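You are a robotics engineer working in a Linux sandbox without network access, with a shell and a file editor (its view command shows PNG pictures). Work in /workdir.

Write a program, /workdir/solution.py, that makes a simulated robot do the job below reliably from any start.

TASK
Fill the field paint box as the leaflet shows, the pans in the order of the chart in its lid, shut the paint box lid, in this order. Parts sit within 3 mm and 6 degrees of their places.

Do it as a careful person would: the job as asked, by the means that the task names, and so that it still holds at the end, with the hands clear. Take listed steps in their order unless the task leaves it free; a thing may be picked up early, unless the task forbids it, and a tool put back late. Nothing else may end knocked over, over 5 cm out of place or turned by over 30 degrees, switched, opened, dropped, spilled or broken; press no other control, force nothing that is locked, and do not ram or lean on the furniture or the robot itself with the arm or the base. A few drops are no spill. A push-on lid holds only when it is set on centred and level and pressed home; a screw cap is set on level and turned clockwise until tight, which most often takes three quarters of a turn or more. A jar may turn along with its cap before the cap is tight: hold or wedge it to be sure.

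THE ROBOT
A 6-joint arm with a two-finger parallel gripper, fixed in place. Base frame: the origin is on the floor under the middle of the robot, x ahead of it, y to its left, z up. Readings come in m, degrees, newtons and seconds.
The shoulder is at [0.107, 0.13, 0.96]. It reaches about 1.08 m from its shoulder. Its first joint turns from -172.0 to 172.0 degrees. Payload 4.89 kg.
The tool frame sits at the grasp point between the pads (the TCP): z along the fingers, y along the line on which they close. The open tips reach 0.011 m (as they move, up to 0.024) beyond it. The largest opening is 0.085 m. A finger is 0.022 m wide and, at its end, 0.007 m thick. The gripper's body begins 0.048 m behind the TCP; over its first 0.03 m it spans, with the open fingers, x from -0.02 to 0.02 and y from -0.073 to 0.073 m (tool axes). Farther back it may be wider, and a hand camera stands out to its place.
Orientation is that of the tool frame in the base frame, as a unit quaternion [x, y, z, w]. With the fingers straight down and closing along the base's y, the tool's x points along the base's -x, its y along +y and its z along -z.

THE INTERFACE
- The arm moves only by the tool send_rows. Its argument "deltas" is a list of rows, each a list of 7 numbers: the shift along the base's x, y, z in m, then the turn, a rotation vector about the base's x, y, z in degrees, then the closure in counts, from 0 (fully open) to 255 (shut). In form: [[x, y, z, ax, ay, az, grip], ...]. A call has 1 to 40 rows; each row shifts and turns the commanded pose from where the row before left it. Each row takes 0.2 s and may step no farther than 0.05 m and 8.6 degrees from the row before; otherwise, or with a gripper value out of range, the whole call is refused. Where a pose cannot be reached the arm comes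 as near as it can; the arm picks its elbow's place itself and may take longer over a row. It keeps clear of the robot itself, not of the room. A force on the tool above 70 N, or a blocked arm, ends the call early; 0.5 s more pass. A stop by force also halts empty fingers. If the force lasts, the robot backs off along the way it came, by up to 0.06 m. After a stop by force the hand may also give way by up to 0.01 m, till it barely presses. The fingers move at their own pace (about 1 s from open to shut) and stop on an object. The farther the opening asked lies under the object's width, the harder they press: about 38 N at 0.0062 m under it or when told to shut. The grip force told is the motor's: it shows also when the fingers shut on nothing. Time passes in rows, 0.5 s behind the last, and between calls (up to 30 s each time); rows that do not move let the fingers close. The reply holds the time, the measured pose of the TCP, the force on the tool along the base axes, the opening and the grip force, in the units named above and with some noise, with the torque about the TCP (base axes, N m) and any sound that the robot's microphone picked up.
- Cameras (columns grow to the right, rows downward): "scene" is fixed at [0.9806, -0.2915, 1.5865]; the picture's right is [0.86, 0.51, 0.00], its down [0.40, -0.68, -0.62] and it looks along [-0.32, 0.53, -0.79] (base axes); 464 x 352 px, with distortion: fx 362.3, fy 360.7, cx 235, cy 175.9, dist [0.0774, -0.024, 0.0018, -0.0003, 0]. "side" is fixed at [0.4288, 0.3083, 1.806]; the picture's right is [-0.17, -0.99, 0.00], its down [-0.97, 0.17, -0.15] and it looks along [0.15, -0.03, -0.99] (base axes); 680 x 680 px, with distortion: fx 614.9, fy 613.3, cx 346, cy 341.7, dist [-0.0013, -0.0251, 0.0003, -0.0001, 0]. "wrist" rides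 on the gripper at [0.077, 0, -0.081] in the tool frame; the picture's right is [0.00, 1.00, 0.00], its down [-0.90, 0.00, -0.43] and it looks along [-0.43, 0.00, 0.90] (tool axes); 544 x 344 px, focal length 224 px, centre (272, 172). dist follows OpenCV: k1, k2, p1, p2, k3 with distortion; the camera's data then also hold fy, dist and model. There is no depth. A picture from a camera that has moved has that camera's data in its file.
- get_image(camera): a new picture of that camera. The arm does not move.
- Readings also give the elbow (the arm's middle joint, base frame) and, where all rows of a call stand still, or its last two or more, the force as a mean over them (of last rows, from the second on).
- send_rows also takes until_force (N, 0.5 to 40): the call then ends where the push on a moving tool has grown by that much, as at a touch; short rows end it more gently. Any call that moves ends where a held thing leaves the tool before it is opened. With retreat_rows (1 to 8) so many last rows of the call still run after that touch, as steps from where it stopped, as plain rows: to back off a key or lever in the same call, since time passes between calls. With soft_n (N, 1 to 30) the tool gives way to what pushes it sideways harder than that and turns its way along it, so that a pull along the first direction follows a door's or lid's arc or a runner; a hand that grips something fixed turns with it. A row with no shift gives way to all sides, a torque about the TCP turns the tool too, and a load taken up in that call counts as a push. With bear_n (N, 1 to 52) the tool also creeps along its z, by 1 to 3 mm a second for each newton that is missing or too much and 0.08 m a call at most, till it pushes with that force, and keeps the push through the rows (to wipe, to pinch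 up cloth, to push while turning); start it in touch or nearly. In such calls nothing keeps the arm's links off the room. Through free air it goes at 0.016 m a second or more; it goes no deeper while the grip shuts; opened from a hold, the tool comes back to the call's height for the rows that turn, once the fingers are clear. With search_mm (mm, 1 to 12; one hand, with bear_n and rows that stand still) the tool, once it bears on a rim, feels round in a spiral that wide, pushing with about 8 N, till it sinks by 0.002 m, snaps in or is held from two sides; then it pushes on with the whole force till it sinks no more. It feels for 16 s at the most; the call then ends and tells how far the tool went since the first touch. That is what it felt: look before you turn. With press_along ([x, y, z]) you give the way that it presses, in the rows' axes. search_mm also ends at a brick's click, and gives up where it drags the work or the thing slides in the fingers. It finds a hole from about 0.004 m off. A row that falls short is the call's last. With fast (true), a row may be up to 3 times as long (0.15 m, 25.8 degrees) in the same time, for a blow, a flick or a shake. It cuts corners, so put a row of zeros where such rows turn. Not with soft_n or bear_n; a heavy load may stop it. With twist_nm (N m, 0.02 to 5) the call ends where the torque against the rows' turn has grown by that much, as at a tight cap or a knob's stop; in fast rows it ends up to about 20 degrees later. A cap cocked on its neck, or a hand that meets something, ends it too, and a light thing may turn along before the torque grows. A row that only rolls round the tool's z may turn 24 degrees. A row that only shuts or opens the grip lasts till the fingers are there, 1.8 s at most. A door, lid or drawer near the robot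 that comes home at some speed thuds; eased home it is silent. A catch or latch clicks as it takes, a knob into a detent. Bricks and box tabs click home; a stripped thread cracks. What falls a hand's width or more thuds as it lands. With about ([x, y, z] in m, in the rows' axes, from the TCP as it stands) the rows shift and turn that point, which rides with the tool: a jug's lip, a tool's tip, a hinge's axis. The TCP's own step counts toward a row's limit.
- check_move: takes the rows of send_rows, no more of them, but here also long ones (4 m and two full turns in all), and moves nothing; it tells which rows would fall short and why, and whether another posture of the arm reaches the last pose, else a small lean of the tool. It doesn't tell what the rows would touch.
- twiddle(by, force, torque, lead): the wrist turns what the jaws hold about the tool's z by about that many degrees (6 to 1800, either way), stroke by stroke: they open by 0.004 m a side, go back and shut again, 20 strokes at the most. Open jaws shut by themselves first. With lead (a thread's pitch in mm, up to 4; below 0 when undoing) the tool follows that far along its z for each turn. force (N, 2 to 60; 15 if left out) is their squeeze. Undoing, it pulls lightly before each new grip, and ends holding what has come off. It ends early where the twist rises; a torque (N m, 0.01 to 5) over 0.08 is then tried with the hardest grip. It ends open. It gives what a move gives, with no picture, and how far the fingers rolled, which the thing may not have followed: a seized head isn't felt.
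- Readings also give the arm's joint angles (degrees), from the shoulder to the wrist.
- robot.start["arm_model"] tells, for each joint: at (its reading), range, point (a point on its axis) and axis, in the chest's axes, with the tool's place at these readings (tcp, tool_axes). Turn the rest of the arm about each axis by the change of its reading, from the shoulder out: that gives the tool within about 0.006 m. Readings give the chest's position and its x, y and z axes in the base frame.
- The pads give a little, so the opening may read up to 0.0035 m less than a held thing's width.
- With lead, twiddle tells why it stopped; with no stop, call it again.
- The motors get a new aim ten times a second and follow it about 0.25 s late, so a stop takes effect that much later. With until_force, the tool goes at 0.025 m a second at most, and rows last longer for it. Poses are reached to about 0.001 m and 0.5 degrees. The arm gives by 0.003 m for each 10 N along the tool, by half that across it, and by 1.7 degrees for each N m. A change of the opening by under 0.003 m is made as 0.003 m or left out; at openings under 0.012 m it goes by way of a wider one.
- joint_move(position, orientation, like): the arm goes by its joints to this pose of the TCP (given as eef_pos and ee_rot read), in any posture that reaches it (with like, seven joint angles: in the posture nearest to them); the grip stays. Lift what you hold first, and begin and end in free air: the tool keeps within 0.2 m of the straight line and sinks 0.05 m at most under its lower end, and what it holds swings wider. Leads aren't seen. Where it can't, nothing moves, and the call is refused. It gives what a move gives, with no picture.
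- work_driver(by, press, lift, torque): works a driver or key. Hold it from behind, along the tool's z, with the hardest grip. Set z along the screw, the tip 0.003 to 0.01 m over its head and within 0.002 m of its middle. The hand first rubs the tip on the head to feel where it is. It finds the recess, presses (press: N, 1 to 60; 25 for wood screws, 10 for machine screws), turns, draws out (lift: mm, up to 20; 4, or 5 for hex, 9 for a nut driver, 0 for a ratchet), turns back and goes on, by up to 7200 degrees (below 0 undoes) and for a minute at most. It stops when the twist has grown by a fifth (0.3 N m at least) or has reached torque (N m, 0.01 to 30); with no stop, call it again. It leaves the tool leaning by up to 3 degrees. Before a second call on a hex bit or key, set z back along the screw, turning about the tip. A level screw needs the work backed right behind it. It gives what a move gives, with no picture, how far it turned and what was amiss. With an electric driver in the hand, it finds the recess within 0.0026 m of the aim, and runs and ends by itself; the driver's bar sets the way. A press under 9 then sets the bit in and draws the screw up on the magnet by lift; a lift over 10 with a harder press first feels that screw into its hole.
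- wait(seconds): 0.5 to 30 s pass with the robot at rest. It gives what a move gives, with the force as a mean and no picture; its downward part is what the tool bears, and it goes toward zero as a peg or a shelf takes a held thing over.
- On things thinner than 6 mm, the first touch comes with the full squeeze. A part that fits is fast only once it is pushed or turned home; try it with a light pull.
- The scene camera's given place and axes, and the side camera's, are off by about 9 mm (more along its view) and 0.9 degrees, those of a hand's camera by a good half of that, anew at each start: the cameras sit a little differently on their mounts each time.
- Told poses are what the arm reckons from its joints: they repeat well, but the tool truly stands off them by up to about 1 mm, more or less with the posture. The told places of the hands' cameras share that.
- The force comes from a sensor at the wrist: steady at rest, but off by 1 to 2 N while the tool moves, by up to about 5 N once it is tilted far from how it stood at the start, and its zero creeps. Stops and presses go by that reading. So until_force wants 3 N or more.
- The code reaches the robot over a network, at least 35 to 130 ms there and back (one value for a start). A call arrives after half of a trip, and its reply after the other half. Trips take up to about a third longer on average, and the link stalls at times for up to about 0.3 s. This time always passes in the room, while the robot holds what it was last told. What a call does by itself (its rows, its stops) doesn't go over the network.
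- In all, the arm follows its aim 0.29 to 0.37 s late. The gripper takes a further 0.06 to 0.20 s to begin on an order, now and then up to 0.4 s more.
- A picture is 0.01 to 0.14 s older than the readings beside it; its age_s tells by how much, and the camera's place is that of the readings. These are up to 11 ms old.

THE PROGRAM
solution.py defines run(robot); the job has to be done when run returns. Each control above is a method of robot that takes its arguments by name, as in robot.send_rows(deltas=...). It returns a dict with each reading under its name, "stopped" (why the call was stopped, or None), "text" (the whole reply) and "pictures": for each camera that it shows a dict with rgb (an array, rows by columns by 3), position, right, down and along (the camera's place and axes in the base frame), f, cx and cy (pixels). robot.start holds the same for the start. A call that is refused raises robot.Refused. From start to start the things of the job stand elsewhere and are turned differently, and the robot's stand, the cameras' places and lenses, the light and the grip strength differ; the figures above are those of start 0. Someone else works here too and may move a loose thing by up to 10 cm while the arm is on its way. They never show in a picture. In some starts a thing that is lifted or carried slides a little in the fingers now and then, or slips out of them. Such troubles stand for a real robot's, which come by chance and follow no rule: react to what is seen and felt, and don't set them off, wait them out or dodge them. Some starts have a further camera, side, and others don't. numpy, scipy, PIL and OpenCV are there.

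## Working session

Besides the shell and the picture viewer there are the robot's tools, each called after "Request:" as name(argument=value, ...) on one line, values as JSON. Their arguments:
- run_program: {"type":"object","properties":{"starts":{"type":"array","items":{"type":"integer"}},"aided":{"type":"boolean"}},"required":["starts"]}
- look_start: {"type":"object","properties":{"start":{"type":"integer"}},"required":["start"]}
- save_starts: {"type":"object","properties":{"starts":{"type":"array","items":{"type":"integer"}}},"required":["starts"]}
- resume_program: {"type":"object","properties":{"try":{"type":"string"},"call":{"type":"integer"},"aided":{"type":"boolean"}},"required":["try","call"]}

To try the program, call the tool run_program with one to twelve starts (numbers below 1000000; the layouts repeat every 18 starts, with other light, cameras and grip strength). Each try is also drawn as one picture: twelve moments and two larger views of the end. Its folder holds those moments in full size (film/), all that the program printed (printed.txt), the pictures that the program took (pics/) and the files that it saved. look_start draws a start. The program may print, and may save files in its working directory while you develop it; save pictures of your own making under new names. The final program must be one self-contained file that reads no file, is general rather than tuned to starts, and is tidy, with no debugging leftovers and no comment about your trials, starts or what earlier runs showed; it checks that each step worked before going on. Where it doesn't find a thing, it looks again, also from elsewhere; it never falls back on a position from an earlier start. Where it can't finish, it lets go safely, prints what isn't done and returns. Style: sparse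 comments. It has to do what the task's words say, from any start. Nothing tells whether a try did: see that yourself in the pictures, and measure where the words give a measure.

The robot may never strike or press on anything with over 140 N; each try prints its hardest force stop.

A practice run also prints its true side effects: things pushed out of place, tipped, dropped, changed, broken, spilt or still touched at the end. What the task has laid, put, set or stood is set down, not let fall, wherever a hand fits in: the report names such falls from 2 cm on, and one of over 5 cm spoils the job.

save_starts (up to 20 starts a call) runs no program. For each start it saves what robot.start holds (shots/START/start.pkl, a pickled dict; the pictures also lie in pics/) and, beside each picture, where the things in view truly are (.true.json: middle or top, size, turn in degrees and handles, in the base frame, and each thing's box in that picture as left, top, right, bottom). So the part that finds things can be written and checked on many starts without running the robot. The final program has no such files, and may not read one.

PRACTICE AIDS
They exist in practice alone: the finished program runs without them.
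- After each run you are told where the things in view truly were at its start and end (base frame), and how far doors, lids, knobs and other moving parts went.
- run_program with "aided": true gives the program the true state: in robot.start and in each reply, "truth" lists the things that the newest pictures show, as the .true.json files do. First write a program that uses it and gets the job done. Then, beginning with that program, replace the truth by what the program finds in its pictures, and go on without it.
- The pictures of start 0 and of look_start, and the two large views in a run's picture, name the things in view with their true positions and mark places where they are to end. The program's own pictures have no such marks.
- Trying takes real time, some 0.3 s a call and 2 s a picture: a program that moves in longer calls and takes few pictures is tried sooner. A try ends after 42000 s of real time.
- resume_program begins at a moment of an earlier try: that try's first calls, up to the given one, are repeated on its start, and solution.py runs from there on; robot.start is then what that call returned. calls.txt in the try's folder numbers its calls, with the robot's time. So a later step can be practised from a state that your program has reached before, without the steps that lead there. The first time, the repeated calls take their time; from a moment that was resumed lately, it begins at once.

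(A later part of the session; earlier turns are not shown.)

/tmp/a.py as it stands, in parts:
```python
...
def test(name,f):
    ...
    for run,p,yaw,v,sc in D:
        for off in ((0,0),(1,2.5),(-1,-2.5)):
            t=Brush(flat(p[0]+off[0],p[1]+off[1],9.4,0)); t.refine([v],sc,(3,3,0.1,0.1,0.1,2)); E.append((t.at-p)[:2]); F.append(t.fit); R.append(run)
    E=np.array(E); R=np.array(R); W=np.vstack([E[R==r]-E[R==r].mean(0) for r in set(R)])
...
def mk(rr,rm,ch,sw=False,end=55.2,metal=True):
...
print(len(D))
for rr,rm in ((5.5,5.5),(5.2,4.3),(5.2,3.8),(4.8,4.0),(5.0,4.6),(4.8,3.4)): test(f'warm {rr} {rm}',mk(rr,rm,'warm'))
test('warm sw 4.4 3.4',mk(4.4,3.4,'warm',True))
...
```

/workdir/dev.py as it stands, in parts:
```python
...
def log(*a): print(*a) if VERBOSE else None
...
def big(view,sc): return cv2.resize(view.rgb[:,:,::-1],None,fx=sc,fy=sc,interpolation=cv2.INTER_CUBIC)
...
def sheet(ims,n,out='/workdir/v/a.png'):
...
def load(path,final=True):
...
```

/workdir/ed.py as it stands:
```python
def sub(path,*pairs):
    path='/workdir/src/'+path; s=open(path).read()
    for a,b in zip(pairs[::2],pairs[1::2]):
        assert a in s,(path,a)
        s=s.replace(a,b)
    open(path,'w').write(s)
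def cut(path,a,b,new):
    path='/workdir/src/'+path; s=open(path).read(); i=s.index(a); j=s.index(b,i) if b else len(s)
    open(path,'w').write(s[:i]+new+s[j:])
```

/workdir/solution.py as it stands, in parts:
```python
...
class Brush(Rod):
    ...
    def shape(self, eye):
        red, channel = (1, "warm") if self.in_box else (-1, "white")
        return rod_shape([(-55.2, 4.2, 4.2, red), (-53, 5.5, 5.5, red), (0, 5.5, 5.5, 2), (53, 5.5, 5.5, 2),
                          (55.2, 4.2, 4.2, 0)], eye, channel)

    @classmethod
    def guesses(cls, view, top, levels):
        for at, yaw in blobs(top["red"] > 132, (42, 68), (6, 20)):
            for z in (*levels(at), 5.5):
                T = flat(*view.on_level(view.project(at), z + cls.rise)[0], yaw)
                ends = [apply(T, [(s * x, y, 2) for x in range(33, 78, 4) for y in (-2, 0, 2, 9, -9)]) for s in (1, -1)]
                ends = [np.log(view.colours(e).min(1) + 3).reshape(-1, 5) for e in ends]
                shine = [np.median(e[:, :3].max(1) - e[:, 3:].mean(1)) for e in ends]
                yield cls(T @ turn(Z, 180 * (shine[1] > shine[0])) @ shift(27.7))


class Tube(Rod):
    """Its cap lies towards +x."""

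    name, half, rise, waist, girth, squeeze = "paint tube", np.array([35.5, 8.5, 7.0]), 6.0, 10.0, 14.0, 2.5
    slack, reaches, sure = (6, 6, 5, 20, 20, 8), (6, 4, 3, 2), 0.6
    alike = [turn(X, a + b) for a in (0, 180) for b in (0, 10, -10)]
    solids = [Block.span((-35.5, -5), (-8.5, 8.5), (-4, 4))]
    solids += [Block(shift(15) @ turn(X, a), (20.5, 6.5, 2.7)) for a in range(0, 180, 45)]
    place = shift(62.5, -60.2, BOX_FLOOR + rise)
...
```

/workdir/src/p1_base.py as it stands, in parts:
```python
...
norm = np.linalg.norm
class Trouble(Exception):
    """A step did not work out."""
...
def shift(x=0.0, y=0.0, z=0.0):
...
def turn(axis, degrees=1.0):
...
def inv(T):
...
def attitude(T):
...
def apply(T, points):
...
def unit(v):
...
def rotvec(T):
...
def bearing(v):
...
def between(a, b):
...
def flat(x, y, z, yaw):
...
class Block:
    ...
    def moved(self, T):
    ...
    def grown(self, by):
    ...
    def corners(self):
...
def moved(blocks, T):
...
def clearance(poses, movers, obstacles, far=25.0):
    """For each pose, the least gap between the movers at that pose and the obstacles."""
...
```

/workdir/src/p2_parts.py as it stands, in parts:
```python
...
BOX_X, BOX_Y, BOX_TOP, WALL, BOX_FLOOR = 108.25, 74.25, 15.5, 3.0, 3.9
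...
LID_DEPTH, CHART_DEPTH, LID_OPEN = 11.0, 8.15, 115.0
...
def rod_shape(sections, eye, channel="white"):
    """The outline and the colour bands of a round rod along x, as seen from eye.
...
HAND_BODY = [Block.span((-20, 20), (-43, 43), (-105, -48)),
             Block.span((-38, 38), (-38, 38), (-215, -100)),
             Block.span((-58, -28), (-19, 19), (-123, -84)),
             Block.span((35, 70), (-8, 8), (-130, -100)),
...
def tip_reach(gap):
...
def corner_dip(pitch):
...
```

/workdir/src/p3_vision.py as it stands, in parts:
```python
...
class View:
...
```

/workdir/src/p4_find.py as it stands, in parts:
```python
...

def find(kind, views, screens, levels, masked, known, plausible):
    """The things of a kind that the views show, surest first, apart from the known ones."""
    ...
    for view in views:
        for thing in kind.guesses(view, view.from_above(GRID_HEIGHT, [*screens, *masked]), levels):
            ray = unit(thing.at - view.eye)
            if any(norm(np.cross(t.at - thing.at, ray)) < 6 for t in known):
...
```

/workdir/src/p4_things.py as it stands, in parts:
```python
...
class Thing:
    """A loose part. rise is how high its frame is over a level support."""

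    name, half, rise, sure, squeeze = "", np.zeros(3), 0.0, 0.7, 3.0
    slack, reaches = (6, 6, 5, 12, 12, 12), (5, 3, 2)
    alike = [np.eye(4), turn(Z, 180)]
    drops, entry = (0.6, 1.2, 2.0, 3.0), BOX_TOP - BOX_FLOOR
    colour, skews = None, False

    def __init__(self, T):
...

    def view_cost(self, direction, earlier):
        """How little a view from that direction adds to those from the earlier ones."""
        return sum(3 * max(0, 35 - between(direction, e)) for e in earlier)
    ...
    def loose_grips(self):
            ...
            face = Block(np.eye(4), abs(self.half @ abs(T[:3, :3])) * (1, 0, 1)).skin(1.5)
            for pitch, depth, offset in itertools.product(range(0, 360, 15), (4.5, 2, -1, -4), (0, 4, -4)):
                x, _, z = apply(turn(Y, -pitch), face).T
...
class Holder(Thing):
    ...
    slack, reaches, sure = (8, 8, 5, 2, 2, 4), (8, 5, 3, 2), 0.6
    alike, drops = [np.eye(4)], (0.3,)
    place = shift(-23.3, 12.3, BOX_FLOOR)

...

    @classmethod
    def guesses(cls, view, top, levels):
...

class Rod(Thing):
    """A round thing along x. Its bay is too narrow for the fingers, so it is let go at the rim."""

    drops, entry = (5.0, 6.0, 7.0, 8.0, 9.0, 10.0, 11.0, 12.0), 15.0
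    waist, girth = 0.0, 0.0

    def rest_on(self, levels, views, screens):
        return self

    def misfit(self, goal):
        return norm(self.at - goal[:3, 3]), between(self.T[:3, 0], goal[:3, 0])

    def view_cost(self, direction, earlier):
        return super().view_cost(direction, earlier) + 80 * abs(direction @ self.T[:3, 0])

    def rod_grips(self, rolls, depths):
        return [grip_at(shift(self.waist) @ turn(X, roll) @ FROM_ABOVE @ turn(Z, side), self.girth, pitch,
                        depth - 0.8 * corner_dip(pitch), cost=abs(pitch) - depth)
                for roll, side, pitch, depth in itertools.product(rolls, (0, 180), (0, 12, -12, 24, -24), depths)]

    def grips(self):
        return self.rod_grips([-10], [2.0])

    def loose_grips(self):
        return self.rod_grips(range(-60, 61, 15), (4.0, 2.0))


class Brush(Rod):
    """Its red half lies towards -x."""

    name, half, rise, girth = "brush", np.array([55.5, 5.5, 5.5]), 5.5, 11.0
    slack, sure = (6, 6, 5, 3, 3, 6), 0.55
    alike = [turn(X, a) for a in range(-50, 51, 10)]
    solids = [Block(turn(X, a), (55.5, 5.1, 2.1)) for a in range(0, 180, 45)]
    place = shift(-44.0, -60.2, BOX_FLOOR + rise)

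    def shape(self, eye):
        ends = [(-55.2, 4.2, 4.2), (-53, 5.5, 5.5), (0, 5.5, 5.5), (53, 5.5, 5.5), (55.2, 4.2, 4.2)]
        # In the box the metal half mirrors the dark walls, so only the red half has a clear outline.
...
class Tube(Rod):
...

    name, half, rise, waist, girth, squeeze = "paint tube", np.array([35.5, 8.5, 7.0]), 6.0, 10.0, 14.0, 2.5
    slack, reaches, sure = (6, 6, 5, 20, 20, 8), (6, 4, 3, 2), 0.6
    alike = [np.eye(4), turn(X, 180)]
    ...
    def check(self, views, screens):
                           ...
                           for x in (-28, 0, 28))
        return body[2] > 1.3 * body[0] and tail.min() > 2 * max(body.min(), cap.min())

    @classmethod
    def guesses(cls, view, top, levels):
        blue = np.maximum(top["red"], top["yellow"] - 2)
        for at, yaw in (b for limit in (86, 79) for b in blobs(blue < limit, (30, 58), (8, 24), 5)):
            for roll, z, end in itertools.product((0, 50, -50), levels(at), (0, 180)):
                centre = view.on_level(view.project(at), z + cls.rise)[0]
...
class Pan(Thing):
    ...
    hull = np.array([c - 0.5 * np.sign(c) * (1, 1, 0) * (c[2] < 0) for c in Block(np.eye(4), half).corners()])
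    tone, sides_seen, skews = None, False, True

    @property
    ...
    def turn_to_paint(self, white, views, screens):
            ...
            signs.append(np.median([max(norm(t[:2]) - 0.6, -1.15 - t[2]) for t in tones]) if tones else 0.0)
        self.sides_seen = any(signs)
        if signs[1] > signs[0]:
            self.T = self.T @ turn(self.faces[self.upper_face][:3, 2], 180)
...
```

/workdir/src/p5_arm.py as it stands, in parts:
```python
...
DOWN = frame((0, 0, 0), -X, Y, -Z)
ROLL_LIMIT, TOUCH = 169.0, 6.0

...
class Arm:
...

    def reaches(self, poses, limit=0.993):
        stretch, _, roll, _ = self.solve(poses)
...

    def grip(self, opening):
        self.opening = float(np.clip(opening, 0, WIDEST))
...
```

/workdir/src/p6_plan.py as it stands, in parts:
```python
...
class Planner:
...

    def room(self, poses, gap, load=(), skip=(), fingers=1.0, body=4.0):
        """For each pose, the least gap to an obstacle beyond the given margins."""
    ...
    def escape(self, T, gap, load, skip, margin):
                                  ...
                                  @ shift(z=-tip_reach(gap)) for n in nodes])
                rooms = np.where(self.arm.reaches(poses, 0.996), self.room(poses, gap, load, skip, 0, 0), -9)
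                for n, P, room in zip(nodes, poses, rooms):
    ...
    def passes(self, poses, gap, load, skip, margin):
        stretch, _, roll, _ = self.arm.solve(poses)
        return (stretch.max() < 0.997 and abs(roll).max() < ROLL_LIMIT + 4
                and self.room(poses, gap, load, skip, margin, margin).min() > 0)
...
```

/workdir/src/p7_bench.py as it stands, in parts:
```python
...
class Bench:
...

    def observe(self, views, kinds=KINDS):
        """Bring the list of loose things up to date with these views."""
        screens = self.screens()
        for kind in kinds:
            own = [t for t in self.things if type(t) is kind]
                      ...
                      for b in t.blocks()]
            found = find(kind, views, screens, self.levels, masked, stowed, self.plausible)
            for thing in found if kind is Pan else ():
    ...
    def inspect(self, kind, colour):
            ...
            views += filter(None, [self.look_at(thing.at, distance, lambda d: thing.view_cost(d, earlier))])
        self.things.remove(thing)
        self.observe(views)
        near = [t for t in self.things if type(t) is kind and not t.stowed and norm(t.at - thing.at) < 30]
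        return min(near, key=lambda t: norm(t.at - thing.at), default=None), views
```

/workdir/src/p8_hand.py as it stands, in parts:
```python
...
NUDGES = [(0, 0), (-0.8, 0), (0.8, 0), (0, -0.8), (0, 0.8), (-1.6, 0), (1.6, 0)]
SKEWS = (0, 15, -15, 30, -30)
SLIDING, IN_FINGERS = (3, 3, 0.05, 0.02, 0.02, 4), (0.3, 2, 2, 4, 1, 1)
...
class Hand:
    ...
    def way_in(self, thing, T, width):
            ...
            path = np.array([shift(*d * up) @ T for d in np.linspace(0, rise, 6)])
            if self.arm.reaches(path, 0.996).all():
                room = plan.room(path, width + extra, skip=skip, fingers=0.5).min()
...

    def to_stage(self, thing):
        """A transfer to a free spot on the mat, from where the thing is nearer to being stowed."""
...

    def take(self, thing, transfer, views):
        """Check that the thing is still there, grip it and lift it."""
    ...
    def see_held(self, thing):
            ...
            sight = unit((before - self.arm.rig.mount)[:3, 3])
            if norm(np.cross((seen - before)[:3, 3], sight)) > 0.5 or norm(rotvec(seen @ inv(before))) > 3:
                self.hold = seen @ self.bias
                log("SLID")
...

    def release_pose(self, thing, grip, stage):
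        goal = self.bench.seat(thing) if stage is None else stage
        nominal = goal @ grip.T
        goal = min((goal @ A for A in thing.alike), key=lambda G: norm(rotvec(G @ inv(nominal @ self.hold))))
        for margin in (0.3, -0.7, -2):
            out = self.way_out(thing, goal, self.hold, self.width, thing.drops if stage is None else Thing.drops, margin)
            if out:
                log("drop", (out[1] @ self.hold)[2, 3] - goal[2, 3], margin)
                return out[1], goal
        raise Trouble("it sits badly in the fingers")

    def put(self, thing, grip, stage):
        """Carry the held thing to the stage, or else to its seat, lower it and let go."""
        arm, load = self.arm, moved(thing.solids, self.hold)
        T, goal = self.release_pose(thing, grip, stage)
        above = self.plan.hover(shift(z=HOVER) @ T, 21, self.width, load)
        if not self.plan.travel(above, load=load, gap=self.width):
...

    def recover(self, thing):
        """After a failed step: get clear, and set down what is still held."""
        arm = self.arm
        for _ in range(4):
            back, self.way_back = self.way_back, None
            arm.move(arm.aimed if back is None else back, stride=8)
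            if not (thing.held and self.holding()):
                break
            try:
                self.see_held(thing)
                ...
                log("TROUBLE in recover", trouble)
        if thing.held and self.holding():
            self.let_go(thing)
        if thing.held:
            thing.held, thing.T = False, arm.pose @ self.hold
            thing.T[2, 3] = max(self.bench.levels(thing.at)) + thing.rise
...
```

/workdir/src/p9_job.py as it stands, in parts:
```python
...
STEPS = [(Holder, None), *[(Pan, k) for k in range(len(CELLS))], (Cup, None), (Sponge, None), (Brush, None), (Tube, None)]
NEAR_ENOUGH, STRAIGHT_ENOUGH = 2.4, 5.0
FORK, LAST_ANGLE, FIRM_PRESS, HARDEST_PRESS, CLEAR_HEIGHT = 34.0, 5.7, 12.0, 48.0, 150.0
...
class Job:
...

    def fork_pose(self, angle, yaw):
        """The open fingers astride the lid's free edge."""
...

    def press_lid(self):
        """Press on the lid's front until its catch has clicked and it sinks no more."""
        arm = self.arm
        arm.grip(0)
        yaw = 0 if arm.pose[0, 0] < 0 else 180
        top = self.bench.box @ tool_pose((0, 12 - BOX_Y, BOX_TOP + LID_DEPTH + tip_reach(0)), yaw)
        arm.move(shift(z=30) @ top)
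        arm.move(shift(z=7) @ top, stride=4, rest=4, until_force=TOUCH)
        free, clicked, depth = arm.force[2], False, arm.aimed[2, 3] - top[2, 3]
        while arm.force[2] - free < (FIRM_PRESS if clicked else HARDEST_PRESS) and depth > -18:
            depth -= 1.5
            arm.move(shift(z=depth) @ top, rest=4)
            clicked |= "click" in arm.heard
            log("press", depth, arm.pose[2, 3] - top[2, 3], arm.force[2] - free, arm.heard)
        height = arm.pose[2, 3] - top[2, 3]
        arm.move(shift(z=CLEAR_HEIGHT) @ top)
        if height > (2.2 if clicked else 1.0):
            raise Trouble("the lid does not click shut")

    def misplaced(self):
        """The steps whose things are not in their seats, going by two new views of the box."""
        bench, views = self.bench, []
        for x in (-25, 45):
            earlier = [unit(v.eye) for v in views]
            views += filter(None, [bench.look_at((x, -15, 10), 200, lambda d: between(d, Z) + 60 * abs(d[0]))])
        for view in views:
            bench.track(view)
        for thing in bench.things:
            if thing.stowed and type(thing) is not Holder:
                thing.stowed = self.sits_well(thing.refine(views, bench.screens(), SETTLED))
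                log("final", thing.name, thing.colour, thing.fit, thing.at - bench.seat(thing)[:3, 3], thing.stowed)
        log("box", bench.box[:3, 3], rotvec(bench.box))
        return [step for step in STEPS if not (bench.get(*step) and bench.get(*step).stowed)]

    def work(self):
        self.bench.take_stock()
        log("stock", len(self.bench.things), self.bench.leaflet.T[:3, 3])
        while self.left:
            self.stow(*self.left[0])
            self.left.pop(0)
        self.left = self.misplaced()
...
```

```bash
cd /workdir && python - <<'E'
s=open('/tmp/a.py').read()
s=s.replace('''        for off in ((0,0),(1,2.5),(-1,-2.5)):
            t=Brush(flat(p[0]+off[0],p[1]+off[1],9.4,0)); t.refine([v],sc,(3,3,0.1,0.1,0.1,2)); E''','''        for off in ((0,0),(1.5,.7)):
            t=max((Brush(flat(p[0]+off[0],p[1]+off[1]+dy,9.4,0)).refine([v],sc,(3,1,0.1,0.1,0.1,1),(3,2)) for dy in np.arange(-4.5,5,1.5)),key=lambda t:t.fit); E''')
s=s[:s.index('for rr,rm in')]+'''
for rr,rm in ((5.2,3.8),(4.8,3.4),(4.4,3.4),(4.8,3.0)): test(f'warm {rr} {rm}',mk(rr,rm,'warm'))
def prof(v,p):
    xs,ys=np.arange(-62,62,0.5),np.arange(-10,10.1,0.25)
    P=np.stack(np.meshgrid(xs-44,ys-60.2,9.4),-1)[:,:,0]; px=v.project(P); ok=v.shows(px)
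    w=np.where(ok,np.sqrt(sample(v.channels['warm'],px)),np.nan); out=[]
    for s in (-1,1):
        pr=np.nanmedian(w[:,abs(xs-28*s)<18],1); lo=np.nanmin(pr); m=np.clip((pr-lo)/(np.nanmax(pr)-lo)-0.3,0,0.25)
        lab=ndimage.label(m>0)[0]; m*=lab==lab[np.nanargmax(ndimage.uniform_filter1d(pr,30))]
        out.append(ys@m/m.sum())
    P[...,2]+=5.3; px=v.project(P); g=sample(v.channels['white'],px)[abs(ys-np.mean(out))<2].mean(0); g=np.sqrt(g)
    d=ndimage.gaussian_filter1d(g,2,order=1)*(abs(xs)<10)
    return xs[d.argmax()]-44-p[0],out[0]-60.2-p[1],out[1]-60.2-p[1]
for run,p,yaw,v,sc in D: print(run[9:],np.round(prof(v,p),1),end=' ')
'''
open('/tmp/a.py','w').write(s)
E
timeout 550 python /tmp/a.py 2>/dev/null
```

```text
28
warm 5.2 3.8 mean [-0.18 -0.98] sd [1.12 2.37] within [1.03 2.17] max [2.16 4.5 ] fit 0.52 min 0.00
warm 4.8 3.4 mean [-0.21 -1.74] sd [1.11 2.  ] within [0.99 1.94] max [2.27 4.5 ] fit 0.53 min 0.00
warm 4.4 3.4 mean [-0.21 -2.02] sd [1.12 1.8 ] within [0.99 1.73] max [2.2 4.5] fit 0.52 min 0.00
warm 4.8 3.0 mean [-0.2  -1.62] sd [1.1  2.13] within [0.98 2.07] max [2.3 4.5] fit 0.58 min 0.00
1 [-1.2 -1.2 -0.6] 
```

```bash
cd /workdir && python - <<'E'
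s=open('/tmp/a.py').read()
s=s.replace("for rr,rm in ((5.2,3.8),(4.8,3.4),(4.4,3.4),(4.8,3.0)): test(f'warm {rr} {rm}',mk(rr,rm,'warm'))","")
s=s.replace("for run,p,yaw,v,sc in D: print(run[9:],np.round(prof(v,p),1),end=' ')","""for run,p,yaw,v,sc in D:
    if v.sees([p+(d,0,0) for d in(-30,0,30)]).all(): print(run[9:],(p-(-44,-60.2,0))[:2].round(1),unit(v.eye-p)[:2].round(1),np.round(prof(v,p),1))""")
open('/tmp/a.py','w').write(s)
E
timeout 550 python /tmp/a.py 2>&1 | tail -30
```

```text
28
1 [2.2 0.6] [0.4 0.1] [-1.2 -1.2 -0.6]
1 [2.2 0.6] [-0.   0.2] [-1.2 -1.2 -0.9]
1 [2.2 0.6] [0.3 0.2] [-1.2 -1.2 -0.5]
5 [ 1.1 -0.1] [0.5 0.1] [-1.1 -0.1 -0.7]
5 [ 1.1 -0.1] [-0.   0.2] [-1.1 -1.6 -1.6]
5 [ 1.1 -0.1] [0.4 0.1] [-1.1 -0.4 -0.9]
5 [ 1.1 -0.1] [0.1 0.1] [-1.6 -0.9 -1.2]
6 [1.4 1.5] [0.5 0.1] [-1.4  0.4 -0. ]
6 [1.4 1.5] [0.1 0.1] [-1.4 -0.3 -0.1]
6 [1.4 1.5] [ 0.2 -0.1] [-1.4  0.2  0.2]
8 [ 0.8 -1. ] [-0.5  0.1] [-0.3 -0.3  0.1]
8 [ 0.8 -1. ] [0.1 0.1] [-0.3  0.6  1.3]
8 [ 0.8 -1. ] [ 0.2 -0.1] [-1.3  0.9  1. ]
9 [ 0.5 -0.6] [0.5 0.1] [ 0.  -0.2 -0.4]
9 [ 0.5 -0.6] [-0.   0.2] [ 0.5 -0.5 -0.5]
9 [ 0.5 -0.6] [0.3 0.2] [ 0.  -0.2 -0.6]
17 [ 0.3 -1.6] [0.5 0.1] [-0.3  0.1  0.1]
17 [ 0.3 -1.6] [0.2 0.2] [-0.3 -0.6 -0.3]
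17 [ 0.3 -1.6] [0.5 0.2] [-0.3 -0.8 -0.2]
```

```bash
cd /workdir && cat > /tmp/e.py <<'E'
import sys; sys.path.insert(0,'/workdir')
from ed import *
# ---- things
cut('p4_things.py','        ends = [(-55.2, 4.2, 4.2)','    @classmethod','''        red, channel = (1, "warm") if self.in_box else (-1, "white")
        return rod_shape([(-55.2, 4.2, 4.2, red), (-53, 5.5, 5.5, red), (0, 5.5, 5.5, 2), (53, 5.5, 5.5, 2),
                          (55.2, 4.2, 4.2, 0)], eye, channel)

    def gauge(self, view, screens, seat):
        """Its flanks mirror the bay's walls, so go by the middle of each half and by their joint."""
        xs, ys = np.arange(-48, 48, 0.5), np.arange(-10, 10.1, 0.25)
        points = apply(seat, np.stack(np.meshgrid(xs, ys, 0), -1)[:, :, 0])
        warm, middles = np.sqrt(sample(view.channels["warm"], view.project(points))), []
        for half in (xs < -10, xs > 10):
            profile = np.median(warm[:, half], 1)
            weight = np.clip((profile - profile.min()) / np.ptp(profile) - 0.3, 0, 0.25)
            runs = ndimage.label(weight)[0]
            weight *= runs == runs[np.argmax(ndimage.uniform_filter1d(profile, 30) * (weight > 0))]
            middles.append(ys @ weight / weight.sum())
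        crest = np.sqrt(sample(view.channels["white"], view.project(points + self.rise * Z)))
        crest = crest[abs(ys - np.mean(middles)) < 2].mean(0)
        joint = xs[np.argmax(ndimage.gaussian_filter1d(crest, 2, order=1) * (abs(xs) < 8))]
        self.T = seat @ flat(joint, np.mean(middles), 0, bearing((58, middles[1] - middles[0])))
        red, metal = (view.colours(apply(self.T, [(s * x, 0, 3) for x in range(8, 50, 4)])) for s in (-1, 1))
        self.fit = np.mean((red[:, 0] > 1.4 * red[:, 1]) & (metal[:, 1] > 2 * red[:, 1]))

''')
sub('p4_things.py',
'''    """A loose part. rise is how high its frame is over a level support."""
''','''    """A loose part.

    rise is how high its frame is over a level support, drops are the heights from which it may
    be let go, and tremor is the shift and the turn in the fingers that a view cannot tell apart.
    """
''',
'''    colour, skews = None, False
''','''    colour, skews, tremor = None, False, (1.2, 4.0)
''',
'''    def view_cost(self, direction, earlier):
        """How little''','''    def gauge(self, view, screens, seat):
        """Measure where it lies in its seat."""
        self.refine([view], screens, (3, 3, 0.1, 1, 1, 4))

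    def view_cost(self, direction, earlier):
        """How little''',
'itertools.product(range(0, 360, 15), (4.5, 2, -1, -4), (0, 4, -4))','itertools.product(range(0, 360, 5), (4.5, 2, -1, -4), (0, 4, -4))',
'''    alike, drops = [np.eye(4)], (0.3,)
''','''    alike, drops, tremor = [np.eye(4)], (0.3,), (0.5, 0.7)
''',
'''    tone, sides_seen, skews = None, False, True
''','''    tone, skews, tremor = None, True, (0.5, 8.0)
''',
'''        self.sides_seen = any(signs)
''','')
cut('p4_things.py','class Rod(Thing):','class Brush(Rod):','''class Rod(Thing):
    """A round thing along x. Its bay is too narrow for the fingers, so it is let go at the rim.

    waists are the places to grip it, each with its width. crest is where a finger tip
    presses on it to nudge it, and gearing how much farther the tip then has to go sideways.
    """

    drops, entry = (7.0, 8.0, 8.5, 9.0, 10.0, 11.0, 12.0), 15.0
    waists, crest, gearing = [], np.zeros(3), 1.0

    def rest_on(self, levels, views, screens):
        return self

    def misfit(self, goal):
        return norm(self.at - goal[:3, 3]), between(self.T[:3, 0], goal[:3, 0])

    def in_bay(self, seat):
        return (abs(self.at - seat[:3, 3]) < (9, 7, 3)).all() and self.misfit(seat)[1] < 12

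    def view_cost(self, direction, earlier):
        return super().view_cost(direction, earlier) + 80 * abs(direction @ self.T[:3, 0])

    def restings(self):
        return [shift(z=self.rise) @ turn(X, roll) for roll in (0, 20, -20, 40, -40, 60, -60)]

    def rod_grips(self, waists, rolls, pitches, depths):
        return [grip_at(shift(x) @ turn(X, roll) @ FROM_ABOVE @ turn(Z, side), girth, pitch,
                        depth - 0.8 * corner_dip(min(abs(pitch), 24)), cost=abs(pitch) + 0.3 * abs(x) - depth)
                for (x, girth), roll, pitch, depth, side in itertools.product(waists, rolls, pitches, depths, (0, 180))]

    def grips(self):
        return self.rod_grips(self.waists[:1], [0], (0, 12, -12), [2.0])

    def loose_grips(self):
        return self.rod_grips(self.waists, range(-90, 91, 10), range(-48, 49, 8), (4.0, 2.0))


''')
sub('p4_things.py','''    name, half, rise, girth = "brush", np.array([55.5, 5.5, 5.5]), 5.5, 11.0
''','''    name, half, rise = "brush", np.array([55.5, 5.5, 5.5]), 5.5
    waists, crest, gearing = [(x, 11.0) for x in (0, 22, -22, 42, -42)], np.array([0, 0, 5.5]), 2.0
''',
'''    name, half, rise, waist, girth, squeeze = "paint tube", np.array([35.5, 8.5, 7.0]), 6.0, 10.0, 14.0, 2.5
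''','''    name, half, rise, squeeze = "paint tube", np.array([35.5, 8.5, 7.0]), 6.0, 2.5
    waists, crest = [(10, 14.0), (27, 12.6)], np.array([0, 0, 6.8])
''',
'''        return body[2] > 1.3 * body[0] and tail.min() > 2 * max(body.min(), cap.min())
''','''        return body[2] > 1.3 * body[0] and tail.min() > 2 * max(body.min(), cap.min())

    def loose_grips(self):
        return super().loose_grips() + [
            grip_at(turn(Z, side) @ FROM_ABOVE, 2 * self.half[0], pitch, 2.0, cost=40)
            for side in (90, -90) for pitch in range(-90, 91, 10)]
''')
# ---- find
sub('p4_find.py','def find(kind, views, screens, levels, masked, known, plausible):','def find(kind, views, screens, levels, masked, known, hints, plausible):',
'''        for thing in kind.guesses(view, view.from_above(GRID_HEIGHT, [*screens, *masked]), levels):
''','''        top = view.from_above(GRID_HEIGHT, [*screens, *masked])
        for thing in [*kind.guesses(view, top, levels), *(kind(t.T) for t in hints if type(t) is kind)]:
''')
sub('p7_bench.py','def observe(self, views, kinds=KINDS):','def observe(self, views, hints=()):','for kind in kinds:','for kind in KINDS:',
'masked, stowed, self.plausible)','masked, stowed, hints, self.plausible)',
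'''        self.things.remove(thing)
        self.observe(views)
''','''        self.things.remove(thing)
        self.observe(views, [thing])
''')
# ---- arm
sub('p5_arm.py','''    def grip(self, opening):''','''    def creep(self, T, start, step, deepest):
        """Go down through T in small steps, from start above it; yields how much the push has grown."""
        self.move(shift(z=start) @ T, stride=4, rest=4, until_force=TOUCH)
        free = self.force[2]
        for height in np.arange(self.aimed[2, 3] - T[2, 3] - step, -deepest, -step):
            self.move(shift(z=height) @ T, rest=4)
            yield self.force[2] - free

    def grip(self, opening):''')
# ---- hand
sub('p8_hand.py','SKEWS = (0, 15, -15, 30, -30)','BENDS = sorted(itertools.product((0, 12, -12, 25, -25), (0, 5, -5, 10, -10)), key=lambda b: abs(b[0]) + 3 * abs(b[1]))')
cut('p8_hand.py','    def to_stage(self, thing):','    def take(self','''    def reachable_grips(self, thing, grips, skew, roll):
        """Those grips that have room when the hand is that far askew, each with the tool's pose."""
        upwards, found = thing.lying()[0][2, :3], []
        for width in {g.width for g in grips}:
            some = [g for g in grips if g.width == width and (45 + 9 * abs(roll)) * g.cost < 2500]
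            poses = np.reshape([thing.T @ turn(upwards, skew) @ turn(np.cross(upwards, g.T[:3, 1]), roll) @ g.T
                                for g in some], (-1, 4, 4))
            near = np.flatnonzero(self.arm.reaches(poses)) if some else []
            if len(near):
                room = self.plan.room(poses[near], width + 6, skip=[thing], fingers=0.5)
                found += [(some[i], poses[i]) for i in near[room > 0]]
        return found

    def to_stage(self, thing):
        """A transfer to a free spot on the mat, from where the thing is nearer to being stowed."""
        spots, loose = self.stages(thing), [g for g in thing.loose_grips() if lean(thing.T @ g.T) < STEEPEST]
        for bend in BENDS if thing.skews else BENDS[:1]:
            reachable = self.reachable_grips(thing, loose, *bend)
            for resting in thing.restings():
                options = [(g.cost + 0.006 * (lean(T) ** 2 + lean(resting @ g.T) ** 2), g, T) for g, T in reachable
                           if lean(resting @ g.T) < STEEPEST - 2]
                tries = 0
                for _, grip, T in sorted(options, key=lambda o: o[0]):
                    if any(bend):
                        grip = grip._replace(width=2 * thing.half @ abs(T[:3, 1] @ thing.T[:3, :3]))
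                    hand = moved(finger_blocks(grip.width) + HAND_BODY, resting @ grip.T)
                    pick = lowest(hand) > -1 and self.way_in(thing, T, grip.width)
                    if pick:
                        stage = self.stage_for(thing, resting, spots, inv(grip.T), grip.width, T)
                        if stage is not None and self.has_routes(thing, grip, pick, stage):
                            return Transfer(grip, pick, stage)
                        tries += 1
                        if tries == 4:
                            break
        return None

    def handy(self, thing, stage):
        """Whether the next grip will have room there."""
        there = type(thing)(stage)
        if type(thing) is Pan and there.upper_face:
            return True
        level = shift(*there.at) @ there.lying()[0]
        poses = np.array([level @ A @ g.T for g in thing.grips()[:2] for A in thing.alike[:12]])
        return (self.arm.reaches(poses, 0.985)
                & (self.plan.room(poses, thing.grips()[0].width + 16, skip=[thing]) > 0)).any()

''')
sub('p8_hand.py','''            if norm(np.cross((seen - before)[:3, 3], sight)) > 0.5 or norm(rotvec(seen @ inv(before))) > 3:
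''','''            change = norm(np.cross((seen - before)[:3, 3], sight)), norm(rotvec(seen @ inv(before)))
            if np.greater(change, thing.tremor).any():
''')
cut('p8_hand.py','    def release_pose(self','    def put(self','''    def release_pose(self, thing, grip, stage):
        """The tool's pose for letting go, and the thing's after that. A slight tilt is left to right itself."""
        goal, drops = (self.bench.seat(thing), thing.drops) if stage is None else (stage, Thing.drops)
        held = goal @ grip.T @ self.hold
        goal = min((goal @ A for A in thing.alike), key=lambda G: norm(rotvec(held @ inv(G))))
        tilt = rotvec(held @ inv(goal)) * (1, 1, 0)
        for margin, allowed in itertools.product((0.3, -0.7, -2), (thing.tremor[1], 10 if stage is None else 25)):
            G = shift(*goal[:3, 3]) @ turn(unit(tilt), min(norm(tilt), allowed)) @ attitude(goal)
            G = shift(z=lowest(moved(thing.solids, goal)) - lowest(moved(thing.solids, G))) @ G
            out = self.way_out(thing, G, self.hold, self.width, drops, margin)
            if out:
                log("drop", (out[1] @ self.hold)[2, 3] - goal[2, 3], margin, tilt)
                return out[1], goal
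        raise Trouble("it sits badly in the fingers")

''')
sub('p8_hand.py','''    def recover(self, thing):
        """After a failed step: get clear, and set down what is still held."""
        arm = self.arm
''','''    def nudge(self, rod, seat):
        """Roll or drag a rod towards the middle of its bay, under the shut finger tips."""
        arm, off = self.arm, apply(inv(seat), rod.at)
        way = np.clip(-off[1] * rod.gearing, -8, 8) * Y if abs(off[1]) > abs(off[0]) else -off[0] * X
        start = off * (1, 1, 0) + rod.crest - way / 4
        start[1] = max(start[1], -2.6 - min(way[1], 0))
        poses = [seat @ tool_pose(start + tip_reach(0) * Z, yaw) for yaw in (0, 180)]
        T = min(poses, key=lambda T: abs(arm.solve(T)[2][0]))
        if not self.plan.travel(shift(z=HOVER) @ T, 0):
            raise Trouble("there is no way to it")
        self.way_back = shift(z=HOVER) @ T
        arm.settle(shift(z=4) @ T)
        if any(push > 2.5 for push in arm.creep(T, 2.5, 0.5, 3.5)):
            log("nudge", off, way, arm.pose[2, 3] - T[2, 3], arm.force)
            arm.move(shift(*way) @ arm.aimed, stride=0.8, until_force=12)
        arm.move(shift(z=3) @ arm.aimed, stride=0.8)
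        arm.move(shift(z=HOVER) @ arm.aimed, stride=8)
        self.way_back = None

    def recover(self):
        """After a failed step: get clear, and set down what is still held."""
        arm, thing = self.arm, next((t for t in self.bench.things if t.held), None)
''',
'''            if not (thing.held and self.holding()):
                break
''','''            if not (thing and thing.held and self.holding()):
                break
''',
'''        if thing.held and self.holding():
            self.let_go(thing)
        if thing.held:
''','''        if thing and thing.held:
            if self.holding():
                self.let_go(thing)
''')
# ---- job
cut('p9_job.py','NEAR_ENOUGH,','    def fork_pose','''CENTRED, NEAR_ENOUGH, TOLERANCE, STRAIGHT_ENOUGH = 1.4, 2.4, 3.0, 5.0
FORK, LAST_ANGLE, FIRM_PRESS, HARDEST_PRESS, CLEAR_HEIGHT = 34.0, 5.7, 12.0, 48.0, 150.0


def name_of(kind, colour):
    return kind.name if colour is None else f"{kind.name} {colour + 1}"


class Job:
    def __init__(self, robot):
        self.arm = Arm(robot)
        self.bench = Bench(self.arm)
        self.hand, self.shut = Hand(self.bench), False

    def sits_well(self, thing):
        distance, angle = thing.misfit(self.bench.seat(thing))
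        return thing.fit > thing.sure - 0.2 and distance < NEAR_ENOUGH and angle < STRAIGHT_ENOUGH

    def gauge(self, thing, view):
        bench, thing.stowed = self.bench, True
        bench.track(view)
        thing.gauge(view, bench.screens(), bench.seat(thing))
        thing.stowed = self.sits_well(thing)
        log("verify", thing.fit, thing.at - bench.seat(thing)[:3, 3], thing.misfit(bench.seat(thing)))

    def view_down(self, target, distance):
        view = self.bench.look_at(target, distance, lambda d: 200 * abs(d[1]) + 100 * abs(d[0]))
        if view is None:
            raise Trouble("there is no view of the box")
        return view

    def centre(self, rod):
        """Measure a rod in its bay, and nudge it until it lies in the middle."""
        for nudges_left in range(5, -1, -1):
            self.gauge(rod, self.view_down(self.bench.seat(rod)[:3, 3], 150))
            seat = self.bench.seat(rod)
            rod.stowed = rod.fit > rod.sure and rod.in_bay(seat)
            if not rod.stowed or not nudges_left or rod.misfit(seat)[0] < CENTRED + 0.2 * (5 - nudges_left):
                break
            self.hand.nudge(rod, seat)

    def neighbours(self, thing):
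        """The loose things that may be in the fingers' way, nearest first."""
        gaps = {t: clearance(np.eye(4)[None], thing.blocks(), t.blocks(), 60)[0]
                for t in self.bench.things if t is not thing and not t.stowed}
        return sorted((t for t in gaps if gaps[t] < 35), key=gaps.get)

    def advance(self, thing, views):
        """One transfer that brings the thing to its seat, or nearer to that."""
        hand, named = self.hand, type(thing) is not Pan or thing.colour is not None
        if isinstance(thing, Rod) and thing.in_bay(self.bench.seat(thing)):
            return self.centre(thing)
        thing.stowed = named and self.sits_well(thing)
        if thing.stowed:
            return
        transfer = named and hand.to_seat(thing)
        for other in () if transfer else [thing, *self.neighbours(thing)]:
            thing, transfer = other, hand.to_stage(other)
            if transfer:
                break
        if not transfer:
            raise Trouble("it cannot be gripped")
        log("plan", thing.name, thing.colour, lean(transfer.pick.T), transfer.grip.width, transfer.pick.opening, transfer.stage is not None and transfer.stage[:3, 3])
        hand.take(thing, transfer, views)
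        hand.put(thing, transfer.grip, transfer.stage)
        if transfer.stage is None and isinstance(thing, Rod):
            self.centre(thing)
        elif transfer.stage is None:
            self.arm.grip(min(self.arm.gap + 20, 55))
            self.gauge(thing, self.arm.look())

    def stow(self, kind, colour):
        troubles = collections.Counter()
        for _ in range(16):
            try:
                thing, views = self.bench.inspect(kind, colour)
                log("==", kind.name, colour, thing and (thing.colour, thing.at, thing.fit, thing.seen, thing.level, between(thing.T[:3, 2], Z)))
                if thing and thing.colour in (colour, None):
                    self.advance(thing, views)
                    if thing.stowed:
                        return
            except Trouble as trouble:
                log("TROUBLE", trouble)
                self.hand.recover()
                troubles[str(trouble)] += 1
                if max(troubles.values()) == 5:
                    break
        log("TROUBLE gave up")
        print(f"The {name_of(kind, colour)} could not be stowed:", "; ".join(troubles) or "it does not sit in its place")

''')
cut('p9_job.py','    def press_lid(self):',None,'''    def press_lid(self):
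        """Press on the lid's front until its catch has clicked and it sinks no more."""
        arm, clicked = self.arm, False
        arm.grip(0)
        yaw = 0 if arm.pose[0, 0] < 0 else 180
        top = self.bench.box @ tool_pose((0, 12 - BOX_Y, BOX_TOP + LID_DEPTH + tip_reach(0)), yaw)
        arm.move(shift(z=30) @ top)
        for push in arm.creep(top, 7, 1.5, 18):
            clicked |= "click" in arm.heard
            log("press", 0, arm.pose[2, 3] - top[2, 3], push, arm.heard)
            if push > (FIRM_PRESS if clicked else HARDEST_PRESS):
                break
        self.shut = arm.pose[2, 3] - top[2, 3] < (2.2 if clicked else 1.0)
        arm.move(shift(z=CLEAR_HEIGHT) @ top)

    def check_box(self):
        """Look over all that has been stowed."""
        bench = self.bench
        views = [self.view_down((x, -15, 10), 170) for x in (-45, 55)]
        for view in views:
            bench.track(view)
        for thing in bench.things:
            if thing.stowed and type(thing) is not Holder:
                thing.gauge(min(views, key=lambda v: norm(v.eye - thing.at)), bench.screens(), bench.seat(thing))
                thing.stowed = self.sits_well(thing)
                log("final", thing.name, thing.colour, thing.fit, thing.at - bench.seat(thing)[:3, 3], thing.stowed)
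        log("box", bench.box[:3, 3], rotvec(bench.box))

    def steps_left(self):
        things = [self.bench.get(*step) for step in STEPS]
        return [step for step, thing in zip(STEPS, things) if not (thing and thing.stowed)]

    def fill(self):
        for step in self.steps_left():
            self.stow(*step)
            if STEPS[0] in self.steps_left():
                raise Trouble("the holder is not in the box")

    def work(self):
        self.bench.take_stock()
        log("stock", len(self.bench.things), self.bench.leaflet.T[:3, 3])
        self.fill()
        self.check_box()
        self.fill()
        if not self.steps_left():
            self.lower_lid()
            self.press_lid()

    def report(self):
        undone = [name_of(*step) for step in self.steps_left()]
        undone += [f"centring the {t.name}" for t in self.bench.things
                   if t.stowed and t.misfit(self.bench.seat(t))[0] > TOLERANCE]
        undone += ["shutting the lid"] * (not self.shut)
        print(f"Not done: {', '.join(undone)}." if undone else "The box is filled and shut.")


def run(robot):
    job = Job(robot)
    try:
        job.work()
    except (Trouble, robot.Refused) as trouble:
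        print("Stopped:", trouble)
        job.hand.recover()
    job.report()
''')
E
python /tmp/e.py && ./build.sh dev && cat > /tmp/a.py <<'E'
import sys; sys.path.insert(0,'/workdir')
from t_block import *
for n in ('3','6','17','1'):
    arm,b,h,t=case(n); t0=time.time(); tr=h.to_seat(t) or h.to_stage(t)
    print(n,t.name,tr and (round(lean(tr.pick.T)),round(tr.grip.width,1),round(tr.pick.opening,1),round(tr.grip.cost,1),apply(inv(t.T),(tr.pick.T@shift(z=tip_reach(tr.grip.width)))[:3,3]).round(1),(tr.pick.T[:3,1]@t.T[:3,:3]).round(2),tr.stage[:3,2:].round(1).ravel()),round(time.time()-t0,1))
E
timeout 400 python /tmp/a.py
```

```text
2243 solution.py
3 paint tube None 0.5
6 paint pan None 6.7
17 paint pan (10, np.float64(25.8), np.float64(41.8), np.float64(10.8), array([-1. ,  4.6, -3.4]), array([-0.98, -0.21, -0.  ]), array([   0., -200.,    0.,  -70.,    1.,    6.])) 9.4
1 paint pan (30, np.float64(30.8), np.float64(46.8), np.float64(23.6), array([2.5, 5.3, 2.1]), array([-0.91,  0.42, -0.  ]), array([   0., -200.,    0.,  -70.,    1.,    6.])) 4.5
```

```bash
cd /workdir && cat > /tmp/a.py <<'E'
import sys; sys.path.insert(0,'/workdir')
from t_block import *
for n in ('3','6'):
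    arm,b,h,t=case(n)
    loose=[g for g in t.loose_grips() if lean(t.T@g.T)<STEEPEST]
    for bend in (BENDS[:9] if t.skews else BENDS[:1]):
        R=h.reachable_grips(t,loose,*bend); W=[(g,T,h.way_in(t,T,g.width)) for g,T in R[:60]]
        print(n,bend,len(R),sum(w[2] is not None for w in W))
    G=loose; P=np.array([t.T@g.T for g in G]); st,_,roll,links=arm.solve(P); ob=b.obstacles([t]); rows=[]
    for g,T,s,r,l in zip(G,P,st,roll,links):
        rows.append((s,abs(r),clearance(T[None],finger_blocks(g.width+6),ob)[0],clearance(T[None],HAND_BODY,ob)[0],min(o.distance(l).min()-72 for o in ob if o.half.max()>60),lean(T),g.width))
    R=np.array(rows); m=np.min([(0.993-R[:,0])*1000,169-R[:,1],R[:,2]-0.5,R[:,3]-4,R[:,4]],0)
    for i in np.argsort(-m)[:6]: print('  stretch %.3f roll %.0f fingers %.1f body %.1f links %.0f lean %.0f w %.0f'%tuple(R[i]),P[i][:3,2].round(2),round(G[i].cost))
    print([(type(o).__name__,o.at.round()) for o in b.things if o is not t and norm(o.at-t.at)<120])
L,arm,V=load('015_start3'); sheet([big(V[k],1) for k in (123,124)],2)
E
timeout 400 python /tmp/a.py
```

```text
3 (0, 0) 0 0
  stretch 0.982 roll 43 fingers -4.0 body 25.0 links 34 lean 18 w 13 [ 0.23  0.21 -0.95] 22
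  stretch 0.982 roll 137 fingers -4.0 body 25.0 links 34 lean 18 w 13 [ 0.23  0.21 -0.95] 22
  stretch 0.961 roll 136 fingers -4.1 body 25.0 links 8 lean 25 w 13 [ 0.36  0.22 -0.91] 30
  stretch 0.961 roll 44 fingers -4.1 body 25.0 links 8 lean 25 w 13 [ 0.36  0.22 -0.91] 30
  stretch 0.998 roll 44 fingers -2.4 body 25.0 links -2 lean 23 w 13 [ 0.38  0.07 -0.92] 30
  stretch 0.998 roll 136 fingers -2.4 body 25.0 links -2 lean 23 w 13 [ 0.38  0.07 -0.92] 30
[]
6 (0, 0) 0 0
6 (12, 0) 0 0
6 (-12, 0) 0 0
6 (0, 5) 0 0
6 (0, -5) 0 0
6 (25, 0) 2 0
6 (-25, 0) 0 0
6 (12, 5) 0 0
6 (12, -5) 1 0
  stretch 0.992 roll 155 fingers 2.4 body 3.6 links 64 lean 20 w 30 [ 0.03 -0.34 -0.94] 22
  stretch 0.993 roll 155 fingers 5.2 body 3.6 links 67 lean 20 w 30 [ 0.03 -0.34 -0.94] 43
  stretch 0.990 roll 155 fingers -0.5 body 3.6 links 61 lean 20 w 30 [ 0.03 -0.34 -0.94] 15
  stretch 0.989 roll 155 fingers -2.8 body 3.6 links 59 lean 20 w 30 [ 0.03 -0.34 -0.94] 11
  stretch 0.985 roll 155 fingers -1.4 body -0.3 links 60 lean 20 w 30 [ 0.03 -0.34 -0.94] 10
  stretch 0.989 roll 155 fingers 6.6 body -0.3 links 68 lean 20 w 30 [ 0.03 -0.34 -0.94] 43
[('Pan', array([ 69., 164.,   6.]))]
```

View /workdir/v/a.png

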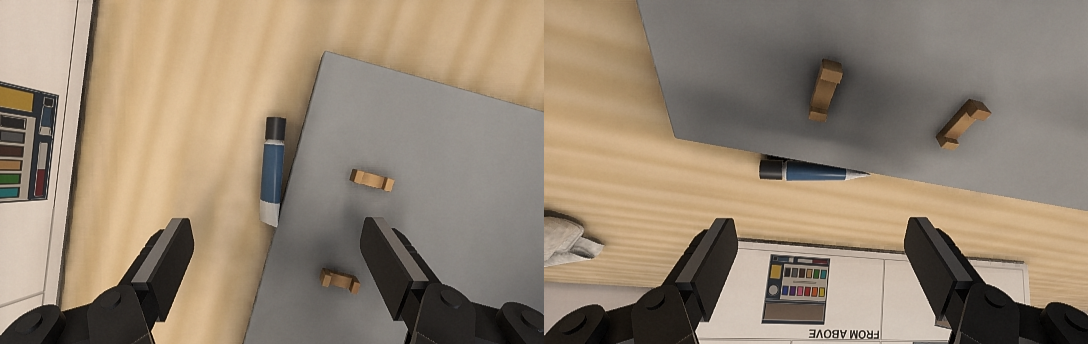

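```bash
cd /workdir && grep -n "0\.99\|body\b\|body=" src/p5_arm.py src/p6_plan.py src/p8_hand.py | cut -c1-170; cat > /tmp/e.py <<'E'
import sys; sys.path.insert(0,'/workdir')
from ed import *
sub('p4_things.py','''            grip_at(turn(Z, side) @ FROM_ABOVE, 2 * self.half[0], pitch, 2.0, cost=40)
            for side in (90, -90) for pitch in range(-90, 91, 10)]''','''            grip_at(turn(Z, side) @ FROM_ABOVE, 2 * self.half[0], pitch, depth, offset, 35 + abs(offset) - depth)
            for side in (90, -90) for pitch in range(-90, 91, 10) for depth in (4, 2) for offset in (0, 4, -4, 8, -8)]''')
sub('p5_arm.py','def reaches(self, poses, limit=0.993):','def reaches(self, poses, limit=0.996):')
sub('p6_plan.py','fingers=1.0, body=4.0)','fingers=1.0, body=2.5)','self.arm.reaches(poses, 0.996)','self.arm.reaches(poses, STRETCHED)','stretch.max() < 0.997','stretch.max() < STRETCHED + 0.0005')
sub('p5_arm.py','ROLL_LIMIT, TOUCH = 169.0, 6.0','ROLL_LIMIT, STRETCHED, TOUCH = 169.0, 0.998, 6.0')
sub('p8_hand.py','self.arm.reaches(path, 0.996)','self.arm.reaches(path, STRETCHED)')
E
python /tmp/e.py; cat > /tmp/a.py <<'E'
import sys; sys.path.insert(0,'/workdir')
from t_block import *
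for n in ('3','6','17','1'):
    arm,b,h,t=case(n); t0=time.time(); tr=h.to_seat(t) or h.to_stage(t)
    print(n,t.name,tr and (round(lean(tr.pick.T)),round(float(tr.grip.width),1),round(float(tr.pick.opening),1),round(float(tr.grip.cost),1),apply(inv(t.T),(tr.pick.T@shift(z=tip_reach(tr.grip.width)))[:3,3]).round(1),(tr.pick.T[:3,1]@t.T[:3,:3]).round(2),tr.stage[:3,2:].round(1).ravel(),arm.solve(tr.pick.T)[0].round(3)[0]),round(time.time()-t0,1))
E
timeout 400 python /tmp/a.py
```

```text
src/p5_arm.py:86:    def reaches(self, poses, limit=0.993):
src/p6_plan.py:16:    def room(self, poses, gap, load=(), skip=(), fingers=1.0, body=4.0):
src/p6_plan.py:21:                clearance(poses, HAND_BODY, obstacles) - body]
src/p6_plan.py:50:        return tries[np.argmax(self.arm.solve(tries)[0] < 0.99)]
src/p6_plan.py:92:                rooms = np.where(self.arm.reaches(poses, 0.996), self.room(poses, gap, load, skip, 0, 0), -9)
src/p6_plan.py:110:        return (stretch.max() < 0.997 and abs(roll).max() < ROLL_LIMIT + 4
src/p6_plan.py:143:                if self.room(poses[i], gap, fingers=10, body=10)[0] > 0:
src/p8_hand.py:38:            if self.arm.reaches(path, 0.996).all():
src/p8_hand.py:51:            room = min(self.plan.room(path, gap, skip=[thing], fingers=margin, body=2).min()
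3 paint tube None 0.6
6 paint pan None 8.4
17 paint pan (5, 25.8, 41.8, 10.0, array([ 0.8, -3.5, -4.5]), array([-0.98, -0.21, -0.  ]), array([   0., -200.,    0.,  -70.,    1.,    6.]), np.float64(0.974)) 4.1
1 paint pan (20, 30.8, 46.8, 27.8, array([2.3, 4.9, 3. ]), array([-0.91,  0.42, -0.  ]), array([   0., -200.,    0.,  -70.,    1.,    6.]), np.float64(0.994)) 2.3
```

```bash
cd /workdir && cat > /tmp/a.py <<'E'
import sys; sys.path.insert(0,'/workdir')
from t_block import *
for n in ('3','6'):
    arm,b,h,t=case(n)
    loose=[g for g in t.loose_grips() if lean(t.T@g.T)<STEEPEST]; spots=h.stages(t)
    for bend in (BENDS[:12] if t.skews else BENDS[:1]):
        R=h.reachable_grips(t,loose,*bend); W=[(g,T,h.way_in(t,T,g.width)) for g,T in R[:60]]
        ok=[w for w in W if w[2]]
        print(n,bend,len(R),len(ok),end=' ')
        for g,T,p in ok[:2]:
            for resting in t.restings()[:3]:
                st=h.stage_for(t,resting,spots,inv(g.T),g.width,T)
                if st is None: print('nostage',round(lean(resting@g.T)),end=' '); continue
                above,load=shift(*p.rise*p.up)@p.T,moved(t.solids,inv(g.T))
                print('esc',h.plan.escape(above,g.width,load,[t],min(7,h.plan.room(above,g.width,load,[t],0,0)[0]-.5)) is not None,h.plan.escape(above,p.opening,(),(),min(7,h.plan.room(above,p.opening,(),(),0,0)[0]-.5)) is not None,'routes',h.has_routes(t,g,p,st),end=' '); break
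        print()
    if n=='3':
        G=[g for g in loose if g.width>60]; P=np.array([t.T@g.T for g in G]); st,_,roll,links=arm.solve(P); ob=b.obstacles([t]); rows=[]
        for g,T,s,r,l in zip(G,P,st,roll,links):
            rows.append((s,abs(r),clearance(T[None],finger_blocks(g.width+6),ob)[0],clearance(T[None],HAND_BODY,ob)[0],min(o.distance(l).min()-72 for o in ob if o.half.max()>60),lean(T),g.width))
        R=np.array(rows); m=np.min([(0.993-R[:,0])*1000,169-R[:,1],R[:,2]-0.5,R[:,3]-4,R[:,4]],0)
        for i in np.argsort(-m)[:4]: print('  stretch %.3f roll %.0f fingers %.1f body %.1f links %.0f lean %.0f w %.0f'%tuple(R[i]),P[i][:3,2].round(2),round(G[i].cost))
        print(t.T.round(2), lowest(t.blocks()), b.mat.distance(t.blocks()[0].corners()).min())
E
timeout 400 python /tmp/a.py
```

```text
3 (0, 0) 0 0 
  stretch 0.984 roll 131 fingers -0.6 body 25.0 links 74 lean 20 w 71 [-0.08  0.33 -0.94] 39
  stretch 0.983 roll 131 fingers -0.6 body 25.0 links 76 lean 20 w 71 [-0.08  0.33 -0.94] 41
  stretch 0.983 roll 49 fingers -0.6 body 25.0 links 76 lean 20 w 71 [-0.08  0.33 -0.94] 41
  stretch 0.984 roll 49 fingers -0.6 body 25.0 links 74 lean 20 w 71 [-0.08  0.33 -0.94] 39
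[[  0.98  -0.15  -0.1  257.98]
 [  0.18   0.75   0.64 211.77]
 [ -0.02  -0.65   0.76  -3.93]
 [  0.     0.     0.     1.  ]] -12.383668543086845 -0.8537889067966873
6 (0, 0) 2 0 
6 (12, 0) 0 0 
6 (-12, 0) 0 0 
6 (0, 5) 0 0 
6 (0, -5) 0 0 
6 (25, 0) 4 0 
6 (-25, 0) 0 0 
6 (12, 5) 0 0 
6 (12, -5) 1 0 
6 (-12, 5) 0 0 
6 (-12, -5) 0 0 
6 (0, 10) 0 0 
```

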